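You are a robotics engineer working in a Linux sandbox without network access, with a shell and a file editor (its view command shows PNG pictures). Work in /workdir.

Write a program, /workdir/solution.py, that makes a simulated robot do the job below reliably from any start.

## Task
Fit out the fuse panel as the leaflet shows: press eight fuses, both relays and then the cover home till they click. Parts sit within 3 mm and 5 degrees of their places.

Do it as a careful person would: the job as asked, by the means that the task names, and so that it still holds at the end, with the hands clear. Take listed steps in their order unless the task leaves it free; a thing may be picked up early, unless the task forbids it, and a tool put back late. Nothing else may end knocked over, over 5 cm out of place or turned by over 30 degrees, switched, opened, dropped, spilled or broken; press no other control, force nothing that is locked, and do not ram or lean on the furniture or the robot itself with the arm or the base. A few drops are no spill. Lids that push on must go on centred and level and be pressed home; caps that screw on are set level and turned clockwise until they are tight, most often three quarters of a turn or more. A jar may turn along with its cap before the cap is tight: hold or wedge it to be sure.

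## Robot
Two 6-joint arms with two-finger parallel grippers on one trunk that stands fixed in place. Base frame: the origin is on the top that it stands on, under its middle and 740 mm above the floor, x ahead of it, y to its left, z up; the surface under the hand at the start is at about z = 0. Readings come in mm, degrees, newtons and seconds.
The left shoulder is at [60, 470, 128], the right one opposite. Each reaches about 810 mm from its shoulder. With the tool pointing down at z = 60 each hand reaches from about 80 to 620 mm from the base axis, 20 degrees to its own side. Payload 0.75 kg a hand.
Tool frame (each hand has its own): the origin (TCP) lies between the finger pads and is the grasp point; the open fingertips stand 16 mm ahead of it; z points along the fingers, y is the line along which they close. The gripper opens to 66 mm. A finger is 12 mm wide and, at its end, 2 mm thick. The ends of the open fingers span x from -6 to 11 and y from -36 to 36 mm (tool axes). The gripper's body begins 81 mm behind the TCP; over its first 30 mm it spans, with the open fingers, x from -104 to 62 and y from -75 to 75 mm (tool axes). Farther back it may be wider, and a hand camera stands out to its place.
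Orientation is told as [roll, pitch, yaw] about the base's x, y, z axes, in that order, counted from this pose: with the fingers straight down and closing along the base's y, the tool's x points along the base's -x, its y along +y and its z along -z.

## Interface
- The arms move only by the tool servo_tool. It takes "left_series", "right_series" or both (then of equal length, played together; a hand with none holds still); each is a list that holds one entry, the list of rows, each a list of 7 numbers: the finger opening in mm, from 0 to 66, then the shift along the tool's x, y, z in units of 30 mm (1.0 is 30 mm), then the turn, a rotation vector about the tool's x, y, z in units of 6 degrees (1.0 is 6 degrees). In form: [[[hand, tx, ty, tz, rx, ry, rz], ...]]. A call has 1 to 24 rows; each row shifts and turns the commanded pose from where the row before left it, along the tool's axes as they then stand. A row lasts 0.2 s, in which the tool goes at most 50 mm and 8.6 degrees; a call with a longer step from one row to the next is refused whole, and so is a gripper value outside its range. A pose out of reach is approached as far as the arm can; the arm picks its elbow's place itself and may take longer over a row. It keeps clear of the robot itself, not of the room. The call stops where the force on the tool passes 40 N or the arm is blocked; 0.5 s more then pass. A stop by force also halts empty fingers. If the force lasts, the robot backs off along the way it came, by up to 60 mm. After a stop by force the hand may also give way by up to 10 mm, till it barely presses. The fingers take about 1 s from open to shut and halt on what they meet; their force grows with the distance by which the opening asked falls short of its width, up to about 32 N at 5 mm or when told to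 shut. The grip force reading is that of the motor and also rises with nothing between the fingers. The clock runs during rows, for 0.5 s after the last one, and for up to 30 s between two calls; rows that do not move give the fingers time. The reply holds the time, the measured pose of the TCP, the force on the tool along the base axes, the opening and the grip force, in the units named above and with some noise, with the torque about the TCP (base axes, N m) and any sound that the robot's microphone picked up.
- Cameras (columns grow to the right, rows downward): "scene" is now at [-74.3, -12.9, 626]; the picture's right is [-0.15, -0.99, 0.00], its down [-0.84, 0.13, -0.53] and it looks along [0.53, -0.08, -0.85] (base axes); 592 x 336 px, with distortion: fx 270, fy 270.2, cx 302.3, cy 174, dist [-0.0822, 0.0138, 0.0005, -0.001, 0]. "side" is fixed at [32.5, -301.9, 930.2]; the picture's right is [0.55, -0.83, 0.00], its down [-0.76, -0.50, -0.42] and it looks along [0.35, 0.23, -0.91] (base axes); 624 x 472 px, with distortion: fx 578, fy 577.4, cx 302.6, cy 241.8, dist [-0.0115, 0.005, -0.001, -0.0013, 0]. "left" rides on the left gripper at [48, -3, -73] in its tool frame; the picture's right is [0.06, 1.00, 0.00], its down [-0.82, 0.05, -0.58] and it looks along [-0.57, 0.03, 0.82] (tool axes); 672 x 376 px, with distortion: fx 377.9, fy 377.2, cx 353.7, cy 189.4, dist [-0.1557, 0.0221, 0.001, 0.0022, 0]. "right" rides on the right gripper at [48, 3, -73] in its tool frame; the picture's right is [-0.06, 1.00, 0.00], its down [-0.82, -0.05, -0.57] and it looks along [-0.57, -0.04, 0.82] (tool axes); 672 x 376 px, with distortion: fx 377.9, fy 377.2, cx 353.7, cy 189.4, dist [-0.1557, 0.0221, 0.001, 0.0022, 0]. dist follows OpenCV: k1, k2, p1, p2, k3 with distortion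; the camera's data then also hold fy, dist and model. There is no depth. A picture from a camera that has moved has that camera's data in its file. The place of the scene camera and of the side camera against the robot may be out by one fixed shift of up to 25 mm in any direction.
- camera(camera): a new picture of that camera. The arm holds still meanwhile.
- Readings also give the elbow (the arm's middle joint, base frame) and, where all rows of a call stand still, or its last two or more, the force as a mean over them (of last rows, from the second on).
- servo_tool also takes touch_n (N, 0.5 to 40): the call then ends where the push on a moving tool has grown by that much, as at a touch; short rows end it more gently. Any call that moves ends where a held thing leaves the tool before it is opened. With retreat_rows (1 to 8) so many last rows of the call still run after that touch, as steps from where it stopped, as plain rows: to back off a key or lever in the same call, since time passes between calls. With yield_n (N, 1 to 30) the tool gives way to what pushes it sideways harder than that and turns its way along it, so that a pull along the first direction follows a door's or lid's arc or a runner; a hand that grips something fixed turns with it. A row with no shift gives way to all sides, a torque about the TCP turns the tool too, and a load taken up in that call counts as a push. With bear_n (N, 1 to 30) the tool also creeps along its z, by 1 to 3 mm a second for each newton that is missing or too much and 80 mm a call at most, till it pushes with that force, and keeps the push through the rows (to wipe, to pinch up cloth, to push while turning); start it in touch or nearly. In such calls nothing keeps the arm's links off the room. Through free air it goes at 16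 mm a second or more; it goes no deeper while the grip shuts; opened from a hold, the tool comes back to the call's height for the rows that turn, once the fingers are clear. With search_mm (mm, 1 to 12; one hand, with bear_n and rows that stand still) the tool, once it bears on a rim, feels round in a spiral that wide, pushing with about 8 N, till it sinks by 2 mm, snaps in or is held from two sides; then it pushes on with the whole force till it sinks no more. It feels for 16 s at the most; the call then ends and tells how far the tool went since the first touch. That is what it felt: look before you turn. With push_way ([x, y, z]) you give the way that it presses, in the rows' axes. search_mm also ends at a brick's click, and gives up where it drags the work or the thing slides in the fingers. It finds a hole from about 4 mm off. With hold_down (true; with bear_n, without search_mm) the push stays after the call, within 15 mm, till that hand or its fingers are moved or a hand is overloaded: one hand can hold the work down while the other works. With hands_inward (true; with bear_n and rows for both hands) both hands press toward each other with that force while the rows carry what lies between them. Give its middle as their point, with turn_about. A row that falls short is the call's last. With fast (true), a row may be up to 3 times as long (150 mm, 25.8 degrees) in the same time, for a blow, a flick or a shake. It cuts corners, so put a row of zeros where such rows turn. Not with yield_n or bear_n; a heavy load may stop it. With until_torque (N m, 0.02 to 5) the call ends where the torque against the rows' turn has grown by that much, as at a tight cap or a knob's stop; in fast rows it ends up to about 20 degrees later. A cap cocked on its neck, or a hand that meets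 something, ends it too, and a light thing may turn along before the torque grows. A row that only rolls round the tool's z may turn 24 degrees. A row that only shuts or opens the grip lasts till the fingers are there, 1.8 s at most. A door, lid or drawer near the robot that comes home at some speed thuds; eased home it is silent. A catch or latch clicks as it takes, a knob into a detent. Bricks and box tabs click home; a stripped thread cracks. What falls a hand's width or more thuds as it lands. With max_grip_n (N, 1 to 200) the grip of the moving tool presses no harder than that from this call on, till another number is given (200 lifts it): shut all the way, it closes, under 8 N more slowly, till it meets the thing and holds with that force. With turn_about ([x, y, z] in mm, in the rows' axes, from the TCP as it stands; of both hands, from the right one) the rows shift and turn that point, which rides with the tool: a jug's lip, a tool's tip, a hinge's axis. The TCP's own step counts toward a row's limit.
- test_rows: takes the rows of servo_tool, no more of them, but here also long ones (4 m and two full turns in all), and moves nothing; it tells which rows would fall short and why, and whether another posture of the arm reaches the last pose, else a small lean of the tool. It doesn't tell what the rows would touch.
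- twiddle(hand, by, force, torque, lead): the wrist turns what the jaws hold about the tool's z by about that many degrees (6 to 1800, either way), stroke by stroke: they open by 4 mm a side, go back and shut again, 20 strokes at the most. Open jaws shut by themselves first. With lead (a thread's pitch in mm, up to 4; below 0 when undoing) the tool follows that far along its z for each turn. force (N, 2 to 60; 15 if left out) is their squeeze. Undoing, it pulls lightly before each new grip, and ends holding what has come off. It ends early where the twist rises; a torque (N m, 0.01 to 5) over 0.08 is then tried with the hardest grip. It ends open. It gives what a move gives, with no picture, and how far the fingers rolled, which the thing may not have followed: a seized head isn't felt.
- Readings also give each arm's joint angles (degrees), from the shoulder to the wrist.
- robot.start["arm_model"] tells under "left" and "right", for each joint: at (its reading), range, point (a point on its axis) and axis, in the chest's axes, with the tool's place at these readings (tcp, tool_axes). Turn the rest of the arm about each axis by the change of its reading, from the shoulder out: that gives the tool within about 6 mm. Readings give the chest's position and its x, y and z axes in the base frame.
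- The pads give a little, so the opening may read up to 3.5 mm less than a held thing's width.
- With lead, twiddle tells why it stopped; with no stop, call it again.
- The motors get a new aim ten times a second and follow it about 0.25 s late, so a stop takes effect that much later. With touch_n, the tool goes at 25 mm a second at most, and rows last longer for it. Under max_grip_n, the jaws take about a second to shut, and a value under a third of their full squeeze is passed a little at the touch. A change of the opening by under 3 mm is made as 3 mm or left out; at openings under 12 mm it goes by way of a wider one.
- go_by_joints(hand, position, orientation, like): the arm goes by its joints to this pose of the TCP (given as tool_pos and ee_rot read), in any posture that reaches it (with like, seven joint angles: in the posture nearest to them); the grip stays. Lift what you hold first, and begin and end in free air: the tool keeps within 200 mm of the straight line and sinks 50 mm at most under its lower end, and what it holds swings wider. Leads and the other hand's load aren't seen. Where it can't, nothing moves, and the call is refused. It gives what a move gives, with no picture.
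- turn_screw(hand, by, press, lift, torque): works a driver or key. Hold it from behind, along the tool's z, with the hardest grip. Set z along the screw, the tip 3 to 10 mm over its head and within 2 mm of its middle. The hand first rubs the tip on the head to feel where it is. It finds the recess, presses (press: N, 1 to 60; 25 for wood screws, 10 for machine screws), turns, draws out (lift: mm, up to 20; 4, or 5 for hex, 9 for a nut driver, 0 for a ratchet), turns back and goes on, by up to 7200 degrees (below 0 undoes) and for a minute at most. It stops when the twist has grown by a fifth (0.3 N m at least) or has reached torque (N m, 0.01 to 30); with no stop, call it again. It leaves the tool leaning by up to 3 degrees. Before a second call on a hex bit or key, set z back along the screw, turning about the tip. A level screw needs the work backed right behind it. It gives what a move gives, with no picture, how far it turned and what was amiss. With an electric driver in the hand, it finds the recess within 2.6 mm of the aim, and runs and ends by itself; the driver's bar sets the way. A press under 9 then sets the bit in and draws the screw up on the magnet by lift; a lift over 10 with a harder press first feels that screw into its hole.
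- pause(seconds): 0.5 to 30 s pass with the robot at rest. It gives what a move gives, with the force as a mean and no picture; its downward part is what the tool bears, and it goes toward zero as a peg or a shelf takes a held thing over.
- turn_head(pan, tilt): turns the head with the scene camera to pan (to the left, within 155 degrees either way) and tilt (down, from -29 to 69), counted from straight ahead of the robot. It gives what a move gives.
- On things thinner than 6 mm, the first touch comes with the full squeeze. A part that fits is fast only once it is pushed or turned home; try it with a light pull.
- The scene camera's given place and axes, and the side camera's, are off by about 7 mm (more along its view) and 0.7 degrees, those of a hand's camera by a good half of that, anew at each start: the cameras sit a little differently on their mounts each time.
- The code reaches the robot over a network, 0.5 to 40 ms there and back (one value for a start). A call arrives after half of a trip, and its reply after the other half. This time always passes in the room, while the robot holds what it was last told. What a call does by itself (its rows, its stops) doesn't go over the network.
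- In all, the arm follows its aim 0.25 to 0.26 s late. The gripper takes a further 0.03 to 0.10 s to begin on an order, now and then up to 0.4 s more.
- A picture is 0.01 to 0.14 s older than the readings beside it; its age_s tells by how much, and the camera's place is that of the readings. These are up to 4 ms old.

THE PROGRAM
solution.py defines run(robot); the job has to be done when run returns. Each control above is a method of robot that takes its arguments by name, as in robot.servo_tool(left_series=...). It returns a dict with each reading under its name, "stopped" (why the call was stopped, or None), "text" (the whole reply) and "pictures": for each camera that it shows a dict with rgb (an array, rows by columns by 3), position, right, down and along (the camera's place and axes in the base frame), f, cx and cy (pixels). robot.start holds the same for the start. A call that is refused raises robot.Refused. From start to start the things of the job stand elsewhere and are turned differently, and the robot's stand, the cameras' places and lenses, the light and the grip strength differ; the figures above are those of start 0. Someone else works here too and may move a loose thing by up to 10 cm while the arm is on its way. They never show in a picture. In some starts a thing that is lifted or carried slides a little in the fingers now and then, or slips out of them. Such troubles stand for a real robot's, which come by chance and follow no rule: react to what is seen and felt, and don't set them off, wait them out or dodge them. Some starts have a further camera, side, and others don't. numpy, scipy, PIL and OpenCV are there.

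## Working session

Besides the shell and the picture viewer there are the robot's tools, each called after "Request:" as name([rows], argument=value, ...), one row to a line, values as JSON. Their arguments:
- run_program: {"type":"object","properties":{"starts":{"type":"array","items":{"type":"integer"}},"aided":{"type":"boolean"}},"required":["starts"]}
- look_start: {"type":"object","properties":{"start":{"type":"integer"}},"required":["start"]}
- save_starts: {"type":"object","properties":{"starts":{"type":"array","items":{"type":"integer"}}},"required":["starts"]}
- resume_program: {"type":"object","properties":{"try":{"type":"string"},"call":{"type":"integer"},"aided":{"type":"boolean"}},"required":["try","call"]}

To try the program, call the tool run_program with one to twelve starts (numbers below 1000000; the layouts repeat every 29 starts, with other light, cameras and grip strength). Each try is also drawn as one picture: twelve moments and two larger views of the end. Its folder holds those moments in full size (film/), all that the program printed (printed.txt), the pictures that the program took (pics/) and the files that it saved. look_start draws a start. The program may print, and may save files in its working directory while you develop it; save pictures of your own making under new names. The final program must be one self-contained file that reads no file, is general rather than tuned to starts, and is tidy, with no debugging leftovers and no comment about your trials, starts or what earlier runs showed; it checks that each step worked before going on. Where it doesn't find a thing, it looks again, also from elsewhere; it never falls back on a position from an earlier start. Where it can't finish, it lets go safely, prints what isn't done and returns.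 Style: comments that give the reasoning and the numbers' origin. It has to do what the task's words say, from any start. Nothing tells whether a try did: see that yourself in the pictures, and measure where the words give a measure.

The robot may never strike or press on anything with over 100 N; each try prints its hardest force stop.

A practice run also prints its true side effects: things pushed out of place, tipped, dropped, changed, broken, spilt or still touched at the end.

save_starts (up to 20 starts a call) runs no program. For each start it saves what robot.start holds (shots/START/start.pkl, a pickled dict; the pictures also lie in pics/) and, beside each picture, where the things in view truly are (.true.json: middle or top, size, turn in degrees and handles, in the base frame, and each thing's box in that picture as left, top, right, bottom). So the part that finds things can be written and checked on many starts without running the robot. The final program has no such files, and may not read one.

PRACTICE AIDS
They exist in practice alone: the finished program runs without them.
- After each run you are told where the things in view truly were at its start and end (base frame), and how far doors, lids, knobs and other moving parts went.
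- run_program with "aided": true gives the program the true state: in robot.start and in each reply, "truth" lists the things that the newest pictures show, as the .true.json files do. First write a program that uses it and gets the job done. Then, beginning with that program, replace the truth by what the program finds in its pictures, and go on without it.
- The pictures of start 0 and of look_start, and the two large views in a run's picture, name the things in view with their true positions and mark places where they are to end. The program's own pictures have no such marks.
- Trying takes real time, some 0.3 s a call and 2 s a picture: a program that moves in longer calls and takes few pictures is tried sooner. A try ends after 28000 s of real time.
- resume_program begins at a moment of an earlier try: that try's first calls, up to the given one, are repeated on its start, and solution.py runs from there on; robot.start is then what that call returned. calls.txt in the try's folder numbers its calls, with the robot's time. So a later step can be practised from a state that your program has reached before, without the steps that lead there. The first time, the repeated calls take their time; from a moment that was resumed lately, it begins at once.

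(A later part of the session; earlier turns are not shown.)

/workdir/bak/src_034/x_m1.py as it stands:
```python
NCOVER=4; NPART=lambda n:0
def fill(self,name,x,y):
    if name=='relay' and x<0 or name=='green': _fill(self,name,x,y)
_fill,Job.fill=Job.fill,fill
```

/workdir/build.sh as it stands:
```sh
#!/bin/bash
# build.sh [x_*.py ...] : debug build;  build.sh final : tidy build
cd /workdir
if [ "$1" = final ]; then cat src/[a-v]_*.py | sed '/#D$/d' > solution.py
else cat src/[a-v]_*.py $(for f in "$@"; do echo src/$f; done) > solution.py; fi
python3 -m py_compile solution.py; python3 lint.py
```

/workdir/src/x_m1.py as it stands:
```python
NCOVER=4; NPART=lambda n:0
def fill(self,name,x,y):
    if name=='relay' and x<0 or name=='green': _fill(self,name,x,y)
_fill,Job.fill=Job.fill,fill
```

Request:
run_program(starts=[119,120], aided=true)

```text
start 119: the program ran to its end; ended at 1467 s after 1089 calls; force stops 1, the hardest at 40 N; side effects: none; picture: runs/035_start119/film.png
truly, at the start (base frame, mm): red blade fuse middle [498.0, -288.0, 3.0], turned -120.0 degrees; blue blade fuse middle [186.0, 55.0, 3.0], turned -33.0 degrees; orange blade fuse middle [486.0, 6.0, 3.0], turned -47.0 degrees; green blade fuse middle [404.0, -321.0, 3.0], turned -149.0 degrees; brown blade fuse middle [193.0, -114.0, 3.0], turned -5.0 degrees; yellow blade fuse middle [438.0, -18.0, 3.0], turned 85.0 degrees; red blade fuse middle [253.0, -136.0, 3.0], turned 139.0 degrees; blue blade fuse middle [182.0, -258.0, 3.0], turned -46.0 degrees; relay middle [446.0, -311.0, 8.0], turned 177.0 degrees; relay middle [500.0, -81.0, 8.0], turned -98.0 degrees; clear panel cover middle [364.0, 185.0, 28.0], turned 175.0 degrees; white blade fuse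 middle [263.0, -231.0, 18.0], turned -90.0 degrees; purple blade fuse middle [335.0, -189.0, 18.0], turned -90.0 degrees; fuse holder middle [355.0, -210.0, 9.0], turned -90.0 degrees; leaflet middle [629.0, -10.0, 133.0], turned -90.0 degrees; brass crank nut middle [410.0, 340.0, 16.0], turned -90.0 degrees
truly, at the end (base frame, mm): red blade fuse middle [385.0, 62.0, 40.0], turned 90.0 degrees; blue blade fuse middle [338.0, -37.0, 40.0], turned 90.0 degrees; orange blade fuse middle [385.0, -4.0, 40.0], turned 90.0 degrees; green blade fuse middle [385.0, -37.0, 40.0], turned 90.0 degrees; brown blade fuse middle [338.0, 62.0, 41.0], turned 90.0 degrees; yellow blade fuse middle [338.0, 29.0, 40.0], turned 90.0 degrees; red blade fuse middle [338.0, -4.0, 40.0], turned 90.0 degrees; blue blade fuse middle [385.0, 29.0, 40.0], turned 90.0 degrees; relay middle [446.0, -311.0, 8.0], turned 177.0 degrees; relay middle [500.0, -81.0, 8.0], turned -98.0 degrees; clear panel cover middle [364.0, 185.0, 28.0], turned 175.0 degrees; small pumpkin roll middle [265.0, -470.0, 37.0], turned -90.0 degrees; mill paddle middle [325.0, 375.0, 62.0], turned -90.0 degrees; food mill bowl middle [377.0, 615.0, 66.0], turned -90.0 degrees; sugared slate board middle [265.0, -470.0, 4.0], turned -90.0 degrees; bearing sleeve middle [410.0, 410.0, 32.0], turned -90.0 degrees
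Setback: stopped in row 1 (right hand): the force on the tool passed its limit at 40 N (the readings are from after the stop); the commanded pose is now the measured one
Setback: the part stands in its socket but has not clicked
VERDICT [('relay', 30.0, -68, None), ('relay', -17.0, -68, None), ('clear', 0, 0, None)] [1. 4.]

start 120: the program ran to its end; ended at 1430 s after 1099 calls; force stops 2, the hardest at 40 N; side effects: none; picture: runs/035_start120/film.png
truly, at the start (base frame, mm): red blade fuse middle [258.0, -356.0, 3.0], turned -161.0 degrees; blue blade fuse middle [497.0, -209.0, 3.0], turned 55.0 degrees; orange blade fuse middle [477.0, -150.0, 3.0], turned -79.0 degrees; green blade fuse middle [460.0, -341.0, 3.0], turned 38.0 degrees; brown blade fuse middle [223.0, -223.0, 3.0], turned -126.0 degrees; yellow blade fuse middle [197.0, -306.0, 3.0], turned -119.0 degrees; red blade fuse middle [490.0, -94.0, 3.0], turned 167.0 degrees; blue blade fuse middle [203.0, -40.0, 3.0], turned 1.0 degrees; relay middle [155.0, -30.0, 8.0], turned -162.0 degrees; relay middle [141.0, -293.0, 8.0], turned 39.0 degrees; clear panel cover middle [260.0, 138.0, 28.0], turned -7.0 degrees; purple blade fuse middle [335.0, -239.0, 18.0], turned -90.0 degrees; white blade fuse middle [263.0, -281.0, 18.0], turned -90.0 degrees; fuse holder middle [355.0, -260.0, 9.0], turned -90.0 degrees; small pumpkin roll middle [265.0, -520.0, 37.0], turned -90.0 degrees; leaflet middle [629.0, -60.0, 133.0], turned -90.0 degrees
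truly, at the end (base frame, mm): red blade fuse middle [338.0, -54.0, 40.0], turned 90.0 degrees; blue blade fuse middle [385.0, -21.0, 40.0], turned 90.0 degrees; orange blade fuse middle [385.0, -54.0, 40.0], turned 90.0 degrees; green blade fuse middle [385.0, -87.0, 40.0], turned 90.0 degrees; brown blade fuse middle [338.0, 12.0, 41.0], turned 90.0 degrees; yellow blade fuse middle [338.0, -21.0, 40.0], turned 90.0 degrees; red blade fuse middle [385.0, 12.0, 40.0], turned 90.0 degrees; blue blade fuse middle [338.0, -87.0, 40.0], turned 90.0 degrees; relay middle [155.0, -30.0, 8.0], turned -162.0 degrees; relay middle [141.0, -293.0, 8.0], turned 39.0 degrees; clear panel cover middle [260.0, 138.0, 28.0], turned -7.0 degrees; food mill bowl middle [377.0, 565.0, 66.0], turned -90.0 degrees; small pumpkin roll middle [265.0, -520.0, 37.0], turned -90.0 degrees; sugared slate board middle [265.0, -520.0, 4.0], turned -90.0 degrees; mill paddle middle [325.0, 325.0, 62.0], turned -90.0 degrees; bearing sleeve middle [410.0, 360.0, 32.0], turned -90.0 degrees
Setback: the part is no longer there
Setback: stopped in row 1 (right hand): the force on the tool passed its limit at 40 N (the readings are from after the stop); the commanded pose is now the measured one
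Setback: stopped in row 1 (right hand): the force on the tool passed its limit at 40 N (the readings are from after the stop); the commanded pose is now the measured one
Setback: the part stands in its socket but has not clicked
VERDICT [('relay', 30.0, -68, None), ('relay', -17.0, -68, None), ('clear', 0, 0, None)] [1. 2.]
```

```bash
cd /workdir && for s in 119 120; do grep -h "TILT\|STOPPED" runs/035_start$s/out.txt | sed 's/array//g; s/TILT //; s/np.float64//; s/  */ /g' | cut -c1-130; done | head -130
```

```text
413 begin 1 -1
413 lean [0. 0. 0.] [0.8 2.2 0. ] (([0., 0., 1.]), 3, 0.0, 'green')
414 lean [0. 0. 0.] [ 4.2 7.7 -3.8] (([0., 0., 1.]), 3, 0.0, 'green')
415 lean [-0.07 -0.04 0.02] [ 8.3 12.9 -4.3] (([0., 0., 1.]), 3, 0.0, 'green')
416 push 6 [-0.19 -0.07 0.08] [7.4 9. 3.3] (([0., 0., 1.]), 3, 0.0, 'green')
416 push 12 [-0.46 -0.3 -0.5 ] [ 5.2 6.8 11. ] (([0., 0., 1.]), 2, 1.0, 'green')
417 push 18 [-1.15 -0.03 -1. ] [ 3.4 4.2 21.6] (([0., 0., 0.]), 2, 1.0, 'green')
421 free (([0., 0., 0.]), 1, 0.0, 'green')
421 head ((1.0), ([ 0.02, -0.05, 0.04]))
425 head2 ((1.0), ([-0. , 0.02, -0.02]))
440 poked (([0., 0., 0.]), 0, 0.0, 'green')
570 begin 2 1
570 lean [ 0.08 0.02 -0.01] [-2.8 -3.4 2.5] (([0., 0., 0.]), 1, 0.0, 'orange')
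571 lean [ 0.09 0.04 -0. ] [-5.6 -9.4 4.1] (([0., 0., 0.]), 1, 0.0, 'orange')
572 lean [ 0.49 0.11 -0.01] [ -9.4 -16.7 3.6] (([0., 0., 0.]), 3, 0.0, 'orange')
575 free (([0., 0., 0.]), 1, 0.0, 'orange')
575 head ((0.9861111111111112), ([ 0.01, -0.84, -0.42]))
589 head2 ((1.0), ([-0.01, -0.58, -0.5 ]))
614 poked (([0., 0., 0.]), 1, 0.0, 'orange')
696 begin 3 -1
697 lean [-0. -0.1 0. ] [ 2.2 -1.1 -3.2] (([0., 0., 0.]), 0, 0.0, 'blue')
697 lean [-0.09 -0.12 0.01] [ 4.1 10.5 -1.7] (([0., 0., 0.]), 0, 0.0, 'blue')
698 lean [-0.05 -0.13 -0.06] [ 7. 14.2 -1.9] (([0., 0., 0.]), 0, 0.0, 'blue')
699 push 6 [-0.13 -0.15 0.05] [ 5.3 10. 6.5] (([0., 0., 0.]), 0, 0.0, 'blue')
700 push 12 [-0.16 -0.21 0.09] [ 3.1 7. 16.8] (([0., 0., 0.]), 1, 0.0, 'blue')
700 push 18 [-0.22 -0.24 0.11] [-0.4 -7.3 23.3] (([0., 0., 0.]), 1, 0.0, 'blue')
704 free (([0., 0., 0.]), 1, 0.0, 'blue')
704 head ((1.0), ([ 0.02, -0.2 , 0.06]))
717 head2 ((1.0), ([-0. , -0.21, -0.12]))
736 poked (([0., 0., 0.]), 0, 0.0, 'blue')
822 begin 4 1
823 lean [-0.1 0. -0. ] [-3.9 -7.8 2.4] (([0., 0., 0.]), 0, 0.0, 'red')
823 lean [-0.1 0. -0. ] [ -7.8 -18.5 3.9] (([0., 0., 0.]), 0, 0.0, 'red')
824 lean [-0.1 0.08 -0.11] [ -8.3 -16.4 4.3] (([0., 0., 0.]), 0, 0.0, 'red')
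828 free (([0., 0., 0.]), 0, 0.0, 'red')
828 head ((1.0), ([ 0.02, -0.39, -0.04]))
841 head2 ((1.0), ([-0. , -0.37, -0.25]))
863 poked (([0., 0., 0.]), 1, 0.0, 'red')
946 begin 5 1
947 lean [0. 0. 0.] [-3.9 -1.5 3.7] (([0., 0., 0.]), 2, 0.0, 'blue')
948 lean [0.31 0.12 0.01] [-4.2 -4.7 5.2] (([0., 0., 0.]), 1, 0.0, 'blue')
948 lean [0.94 0.4 0.33] [-6.9 -8.1 5.6] (([0., 0., 0.]), 1, 0.0, 'blue')
949 push 6 [1.08 0.51 0.35] [ -9.6 -15.8 17.1] (([0., 0., 0.]), 2, 0.0, 'blue')
950 push 12 [1.08 0.51 0.35] [ -9.5 -15. 25.1] (([0., 0., 0.]), 2, 0.0, 'blue')
951 STOPPED stopped in row 1 (right hand): the force on the tool passed its limit at 40 N (t
1024 begin 6 -1
1024 lean [ 0.1 -0. 0. ] [ 1.1 3.9 -1.8] (([0., 0., 0.]), 0, 1.0, 'blue')
1025 lean [ 0.1 -0.08 0.01] [ 2.5 11.1 -2.3] (([0., 0., 0.]), 0, 1.0, 'blue')
1026 lean [ 0.1 -0.08 0.01] [ 5.8 10.2 -3.1] (([0., 0., 0.]), 0, 1.0, 'blue')
1030 free (([0., 0., 0.]), 0, 0.0, 'blue')
1030 head ((0.9444444444444444), ([ 0.02, -0.16, 0.31]))
1034 head2 ((1.0), ([-0.01, 0.09, -0.09]))
1050 poked (([0., 0., 0.]), 0, 0.0, 'blue')
1130 begin 7 1
1131 lean [0.04 0.15 0.07] [ -4.5 -15.1 0.7] (([0., 0., 0.]), 0, 0.0, 'red')
1131 lean [ 0.04 0.13 -0.04] [ -5.8 -12.3 1.6] (([0., 0., 0.]), 0, 0.0, 'red')
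1132 lean [ 0.04 0.15 -0.03] [ -7.2 -11.7 3.9] (([0., 0., 0.]), 0, 0.0, 'red')
1133 push 6 [ 0.83 0.35 -0.4 ] [ -8.3 -17.6 15.6] (([0., 0., 0.]), 3, 0.0, 'red')
1134 push 12 [ 1.13 0.34 -0.6 ] [ -9.3 -14.9 23.3] (([0., 0., 0.]), 4, 0.0, 'red')
1134 push 18 [ 1.36 0.49 -1.89] [ -9.4 -15.5 30.7] (([0., 0., 0.]), 4, 0.0, 'red')
1138 free (([0., 0., 0.]), 1, 0.0, 'red')
1138 head ((0.96), ([ 0.02, -0.68, -0.06]))
1152 head2 ((1.0), ([-0.01, -0.7 , -0.19]))
1173 poked (([0., 0., 0.]), 0, 0.0, 'red')
1292 begin 8 1
1293 lean [-0.04 0.14 -0.03] [-4.5 9.5 2.4] (([0., 0., 0.]), 2, 0.0, 'yellow')
1294 lean [-0.09 0.14 0.02] [-4.3 11.2 3.6] (([0., 0., 0.]), 2, 0.0, 'yellow')
1294 lean [0.07 0.2 0.04] [-7.9 16.5 3.7] (([0., 0., 0.]), 2, 0.0, 'yellow')
1298 free (([0., 0., 0.]), 1, 0.0, 'yellow')
1298 head ((0.9861111111111112), ([ 0.02, -0.05, -0.07]))
1302 head2 ((1.0), ([-0.01, 0.09, -0.33]))
1326 poked (([0., 0., 0.]), 1, 0.0, 'yellow')
1410 begin 9 -1
1411 lean [ 0.01 -0.11 0. ] [ 0.6 -2.7 0.3] (([ 0., -1., 2.]), 1, 0.0, 'brown')
1411 lean [-0. -0.08 0.11] [ 3.2 -2.8 -1.6] (([ 0., -1., 2.]), 1, 0.0, 'brown')
1412 lean [-0.09 -0.09 0.11] [ 5.6 -9.3 -3. ] (([ 0., -1., 2.]), 1, 0.0, 'brown')
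1413 push 6 [-0.28 -0.33 -0.08] [ 5. -5.5 4.8] (([ 0., -1., 2.]), 1, 0.0, 'brown')
1414 push 12 [-0.46 -0.41 -0.32] [ 2.1 -0.4 15.1] (([ 0., -1., 2.]), 1, 0.0, 'brown')
1414 push 18 [-0.65 -0.63 -0.53] [ 1.2 -1.6 21.5] (([ 0., -1., 2.]), 1, -1.0, 'brown')
1418 free (([ 0., -1., 2.]), 1, 0.0, 'brown')
373 begin 1 -1
374 lean [-0.1 -0.02 0.11] [ 4.7 4.1 -2.9] (([0., 0., 1.]), 2, 1.0, 'green')
375 lean [-0.09 -0.03 0.14] [ 6.4 8.5 -4.6] (([0., 0., 1.]), 2, 1.0, 'green')
375 lean [-0.39 -0.12 0.14] [ 7.9 9. -4.7] (([0., 0., 1.]), 3, 0.0, 'green')
376 push 6 [-0.37 -0.13 0.04] [7.4 8.1 4. ] (([0., 0., 1.]), 3, 1.0, 'green')
377 push 12 [-0.37 -0.2 -0.04] [ 4.5 6.8 13.9] (([0., 0., 1.]), 3, 1.0, 'green')
378 push 18 [-0.36 -0.2 -0.24] [ 5.1 1. 21.5] (([0., 0., 1.]), 3, 1.0, 'green')
381 free (([0., 0., 1.]), 2, 0.0, 'green')
381 head ((1.0), ([ 0.05, 0.15, -0.18]))
386 head2 ((1.0), ([ 0. , 0.09, -0.1 ]))
408 poked (([0., 0., 0.]), 0, 0.0, 'green')
493 begin 2 1
494 lean [0.09 0.03 0.05] [ -4.8 -11.2 1.2] (([0., 0., 0.]), 2, 1.0, 'orange')
494 lean [ 0.7 0.3 -0.05] [ -8.1 -13.4 5.3] (([0., 0., 0.]), 1, 0.0, 'orange')
495 lean [ 0.8 0.37 -0.04] [ -7.7 -11. 4.7] (([0., 0., 0.]), 1, 0.0, 'orange')
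499 free (([0., 0., 0.]), 1, 0.0, 'orange')
499 head ((0.9863013698630136), ([ 0.03, 0.15, -0.37]))
503 head2 ((1.0), ([-0. , 0.06, -0.49]))
523 poked (([0., 0., 0.]), 0, 0.0, 'orange')
636 begin 3 -1
637 lean [-0. 0. 0.] [ 0.8 -0.9 -2.8] (([0., 0., 0.]), 0, 0.0, 'blue')
638 lean [-0. 0. 0.] [ 2.4 0.8 -3.2] (([0., 0., 0.]), 0, 0.0, 'blue')
638 lean [-0.09 -0.09 0.06] [ 8.2 9.9 -5.6] (([0., 0., 1.]), 0, 0.0, 'blue')
639 push 6 [-0.07 -0.16 -0.09] [5.5 8.2 5.8] (([0., 0., 1.]), 0, 0.0, 'blue')
640 push 12 [ 0.03 -0.26 -0.09] [ 4.4 6.9 13.8] (([0., 0., 1.]), 1, 0.0, 'blue')
641 push 18 [ 0.13 -0.34 -0.16] [ 1.5 -4.5 22.6] (([0., 0., 1.]), 1, 0.0, 'blue')
645 free (([0., 0., 1.]), 1, 0.0, 'blue')
645 head ((1.0), ([ 0.06, -0.58, -0.12]))
648 head2 ((1.0), ([ 0. , -0.37, -0.16]))
662 STOPPED stopped in row 1 (right hand): the force on the tool passed its limit at 40 N (t
748 begin 4 1
749 lean [ 0.09 -0.01 -0.03] [ -4.8 -12.8 0.2] (([0., 0., 0.]), 1, 0.0, 'red')
749 lean [ 0.1 -0.03 0. ] [ -6.9 -13.8 2.1] (([0., 0., 0.]), 1, 0.0, 'red')
750 lean [0.1 0.03 0.08] [-10.4 -16.7 3.2] (([0., 0., 0.]), 1, 0.0, 'red')
754 free (([0., 0., 0.]), 1, 0.0, 'red')
754 head ((1.0), ([ 0.05, -0.28, -0.31]))
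767 head2 ((1.0), ([-0. , -0.03, -0.55]))
788 poked (([0., 0., 0.]), 0, 0.0, 'red')
866 begin 5 1
867 lean [0. 0. 0.] [-4.2 -7.2 2.9] (([0., 0., 0.]), 1, 1.0, 'blue')
868 lean [0. 0. 0.] [-7.3 -7.3 6.3] (([0., 0., 0.]), 1, 0.0, 'blue')
869 lean [0.69 0.03 0.3 ] [ -7.9 -10.6 7.2] (([0., 0., 0.]), 3, 0.0, 'blue')
869 push 6 [ 1.42 0.25 -0.02] [ -8.8 -12.8 17.4] (([0., 0., 0.]), 5, 0.0, 'blue')
870 push 12 [ 1.53 0.2 -0.09] [ -9.7 -11.9 22.5] (([0., 0., 0.]), 5, 0.0, 'blue')
871 push 18 [ 1.84 0.14 -1.58] [ -8.3 -12.5 29.7] (([0., 0., 0.]), 5, 0.0, 'blue')
875 free (([0., 0., 0.]), 1, 0.0, 'blue')
875 head ((0.9324324324324325), ([ 0.06, -0.49, -0.02]))
880 head2 ((1.0), ([ 0. , -0.32, -0.3 ]))
899 poked (([0., 0., 0.]), 0, 0.0, 'blue')
984 begin 6 -1
```

```bash
cd /workdir && ./build.sh x_log.py x_drop.py x_m1.py
```

```text
ATTR? arm __dict__ 2219
ATTR? room __dict__ 2221
```

Request:
run_program(starts=[123,128,129], aided=true)

```text
start 123: the program ran to its end; ended at 806 s after 590 calls; force stops 0; side effects: none; picture: runs/036_start123/film.png
truly, at the start (base frame, mm): red blade fuse middle [463.0, -244.0, 3.0], turned -133.0 degrees; blue blade fuse middle [271.0, 8.0, 3.0], turned -105.0 degrees; orange blade fuse middle [650.0, -319.0, 3.0], turned -42.0 degrees; green blade fuse middle [190.0, -141.0, 3.0], turned 44.0 degrees; brown blade fuse middle [235.0, -91.0, 3.0], turned 59.0 degrees; yellow blade fuse middle [439.0, -438.0, 3.0], turned 97.0 degrees; red blade fuse middle [233.0, -165.0, 3.0], turned 60.0 degrees; blue blade fuse middle [289.0, -406.0, 3.0], turned -94.0 degrees; relay middle [441.0, 37.0, 8.0], turned 8.0 degrees; relay middle [379.0, -429.0, 8.0], turned -127.0 degrees; clear panel cover middle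 [304.0, 91.0, 28.0], turned -177.0 degrees; purple blade fuse middle [335.0, -289.0, 18.0], turned -90.0 degrees; white blade fuse middle [263.0, -331.0, 18.0], turned -90.0 degrees; fuse holder middle [355.0, -310.0, 9.0], turned -90.0 degrees; mill paddle middle [325.0, 275.0, 62.0], turned -90.0 degrees; brass crank nut middle [410.0, 240.0, 16.0], turned -90.0 degrees
truly, at the end (base frame, mm): red blade fuse middle [463.0, -244.0, 3.0], turned -133.0 degrees; blue blade fuse middle [270.0, 5.0, 3.0], turned -106.0 degrees; orange blade fuse middle [650.0, -319.0, 3.0], turned -42.0 degrees; green blade fuse middle [385.0, -137.0, 41.0], turned 90.0 degrees; brown blade fuse middle [233.0, -92.0, 3.0], turned 59.0 degrees; yellow blade fuse middle [532.0, -443.0, 3.0], turned 98.0 degrees; red blade fuse middle [233.0, -165.0, 3.0], turned 60.0 degrees; blue blade fuse middle [289.0, -406.0, 3.0], turned -94.0 degrees; relay middle [338.0, -178.0, 46.0], turned 90.0 degrees; relay middle [379.0, -429.0, 8.0], turned -127.0 degrees; clear panel cover middle [355.0, -110.0, 58.0], turned -90.0 degrees; food mill bowl middle [377.0, 515.0, 66.0], turned -90.0 degrees; small pumpkin roll middle [265.0, -570.0, 37.0], turned -90.0 degrees; white blade fuse middle [263.0, -331.0, 18.0], turned -90.0 degrees; sugared slate board middle [265.0, -570.0, 4.0], turned -90.0 degrees; mill paddle middle [325.0, 275.0, 62.0], turned -90.0 degrees
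Setback: test drop
Setback: test drop
Setback: test drop
Setback: test drop
VERDICT [('orange', 30.0, 6, None), ('blue', 30.0, 39, None), ('red', 30.0, 72, None), ('blue', -17.0, -27, None), ('red', -17.0, 6, None), ('yellow', -17.0, 39, None), ('brown', -17.0, 72, None), ('relay', 30.0, -68, None)] [1. 1.]

start 128: the program ran to its end; ended at 822 s after 582 calls; force stops 0; side effects: none; picture: runs/036_start128/film.png
truly, at the start (base frame, mm): red blade fuse middle [478.0, -106.0, 3.0], turned -23.0 degrees; blue blade fuse middle [604.0, -289.0, 3.0], turned 135.0 degrees; orange blade fuse middle [294.0, 68.0, 3.0], turned 178.0 degrees; green blade fuse middle [492.0, -234.0, 3.0], turned -47.0 degrees; brown blade fuse middle [184.0, -297.0, 3.0], turned 16.0 degrees; yellow blade fuse middle [393.0, 70.0, 9.0], turned 133.0 degrees; red blade fuse middle [218.0, -172.0, 3.0], turned 153.0 degrees; blue blade fuse middle [306.0, -202.0, 3.0], turned -179.0 degrees; relay middle [447.0, -172.0, 8.0], turned 33.0 degrees; relay middle [258.0, -101.0, 8.0], turned 121.0 degrees; clear panel cover middle [310.0, 177.0, 28.0], turned 177.0 degrees; purple blade fuse middle [335.0, -239.0, 18.0], turned -90.0 degrees; white blade fuse middle [263.0, -281.0, 18.0], turned -90.0 degrees; fuse holder middle [355.0, -260.0, 9.0], turned -90.0 degrees; brass crank nut middle [410.0, 290.0, 16.0], turned -90.0 degrees; mill paddle middle [325.0, 325.0, 62.0], turned -90.0 degrees
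truly, at the end (base frame, mm): red blade fuse middle [478.0, -106.0, 3.0], turned -23.0 degrees; blue blade fuse middle [604.0, -289.0, 3.0], turned 135.0 degrees; orange blade fuse middle [294.0, 68.0, 3.0], turned 178.0 degrees; green blade fuse middle [385.0, -87.0, 40.0], turned 90.0 degrees; brown blade fuse middle [184.0, -297.0, 3.0], turned 16.0 degrees; yellow blade fuse middle [393.0, 70.0, 9.0], turned 133.0 degrees; red blade fuse middle [218.0, -172.0, 3.0], turned 153.0 degrees; blue blade fuse middle [306.0, -202.0, 3.0], turned -179.0 degrees; relay middle [338.0, -128.0, 46.0], turned 90.0 degrees; relay middle [257.0, -101.0, 8.0], turned 121.0 degrees; clear panel cover middle [355.0, -60.0, 58.0], turned -90.0 degrees; food mill bowl middle [377.0, 565.0, 66.0], turned -90.0 degrees; small pumpkin roll middle [265.0, -520.0, 37.0], turned -90.0 degrees; sugared slate board middle [265.0, -520.0, 4.0], turned -90.0 degrees; mill paddle middle [325.0, 325.0, 62.0], turned -90.0 degrees; bearing sleeve middle [410.0, 360.0, 32.0], turned -90.0 degrees
Setback: test drop
Setback: test drop
Setback: test drop
Setback: test drop
VERDICT [('orange', 30.0, 6, None), ('blue', 30.0, 39, None), ('red', 30.0, 72, None), ('blue', -17.0, -27, None), ('red', -17.0, 6, None), ('yellow', -17.0, 39, None), ('brown', -17.0, 72, None), ('relay', 30.0, -68, None)] [0. 1.]

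start 129: the program ran to its end; ended at 727 s after 553 calls; force stops 0; side effects: none; picture: runs/036_start129/film.png
truly, at the start (base frame, mm): red blade fuse middle [498.0, -354.0, 3.0], turned -118.0 degrees; blue blade fuse middle [249.0, -246.0, 3.0], turned -167.0 degrees; orange blade fuse middle [433.0, -275.0, 8.0], turned 89.0 degrees; green blade fuse middle [456.0, -437.0, 3.0], turned 2.0 degrees; brown blade fuse middle [358.0, 7.0, 3.0], turned -13.0 degrees; yellow blade fuse middle [465.0, -185.0, 3.0], turned -64.0 degrees; red blade fuse middle [500.0, -306.0, 3.0], turned 147.0 degrees; blue blade fuse middle [503.0, -201.0, 3.0], turned -8.0 degrees; relay middle [498.0, -261.0, 8.0], turned -160.0 degrees; relay middle [455.0, -122.0, 8.0], turned 74.0 degrees; clear panel cover middle [206.0, 35.0, 28.0], turned -146.0 degrees; food mill bowl middle [377.0, 465.0, 66.0], turned -90.0 degrees; purple blade fuse middle [335.0, -339.0, 18.0], turned -90.0 degrees; fuse holder middle [355.0, -360.0, 9.0], turned -90.0 degrees; white blade fuse middle [263.0, -381.0, 18.0], turned -90.0 degrees; leaflet middle [629.0, 440.0, 133.0], turned -90.0 degrees
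truly, at the end (base frame, mm): red blade fuse middle [498.0, -354.0, 3.0], turned -118.0 degrees; blue blade fuse middle [249.0, -246.0, 3.0], turned -167.0 degrees; orange blade fuse middle [433.0, -275.0, 8.0], turned 89.0 degrees; green blade fuse middle [385.0, -187.0, 41.0], turned 90.0 degrees; brown blade fuse middle [358.0, 7.0, 3.0], turned -13.0 degrees; yellow blade fuse middle [465.0, -185.0, 3.0], turned -64.0 degrees; red blade fuse middle [500.0, -306.0, 3.0], turned 147.0 degrees; blue blade fuse middle [503.0, -201.0, 3.0], turned -8.0 degrees; relay middle [338.0, -228.0, 47.0], turned 90.0 degrees; relay middle [476.0, -127.0, 8.0], turned 22.0 degrees; clear panel cover middle [355.0, -160.0, 58.0], turned 90.0 degrees; food mill bowl middle [377.0, 465.0, 66.0], turned -90.0 degrees; white blade fuse middle [263.0, -381.0, 18.0], turned -90.0 degrees; small pumpkin roll middle [265.0, -620.0, 37.0], turned -90.0 degrees; purple blade fuse middle [335.0, -339.0, 18.0], turned -90.0 degrees; fuse holder middle [355.0, -360.0, 9.0], turned -90.0 degrees
Setback: test drop
Setback: test drop
Setback: test drop
Setback: test drop
VERDICT [('orange', 30.0, 6, None), ('blue', 30.0, 39, None), ('red', 30.0, 72, None), ('blue', -17.0, -27, None), ('red', -17.0, 6, None), ('yellow', -17.0, 39, None), ('brown', -17.0, 72, None), ('relay', 30.0, -68, None)] [1. 2.]
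```

```bash
cd /workdir && ./build.sh x_log.py
```

```text
ATTR? arm __dict__ 2219
ATTR? room __dict__ 2221
```

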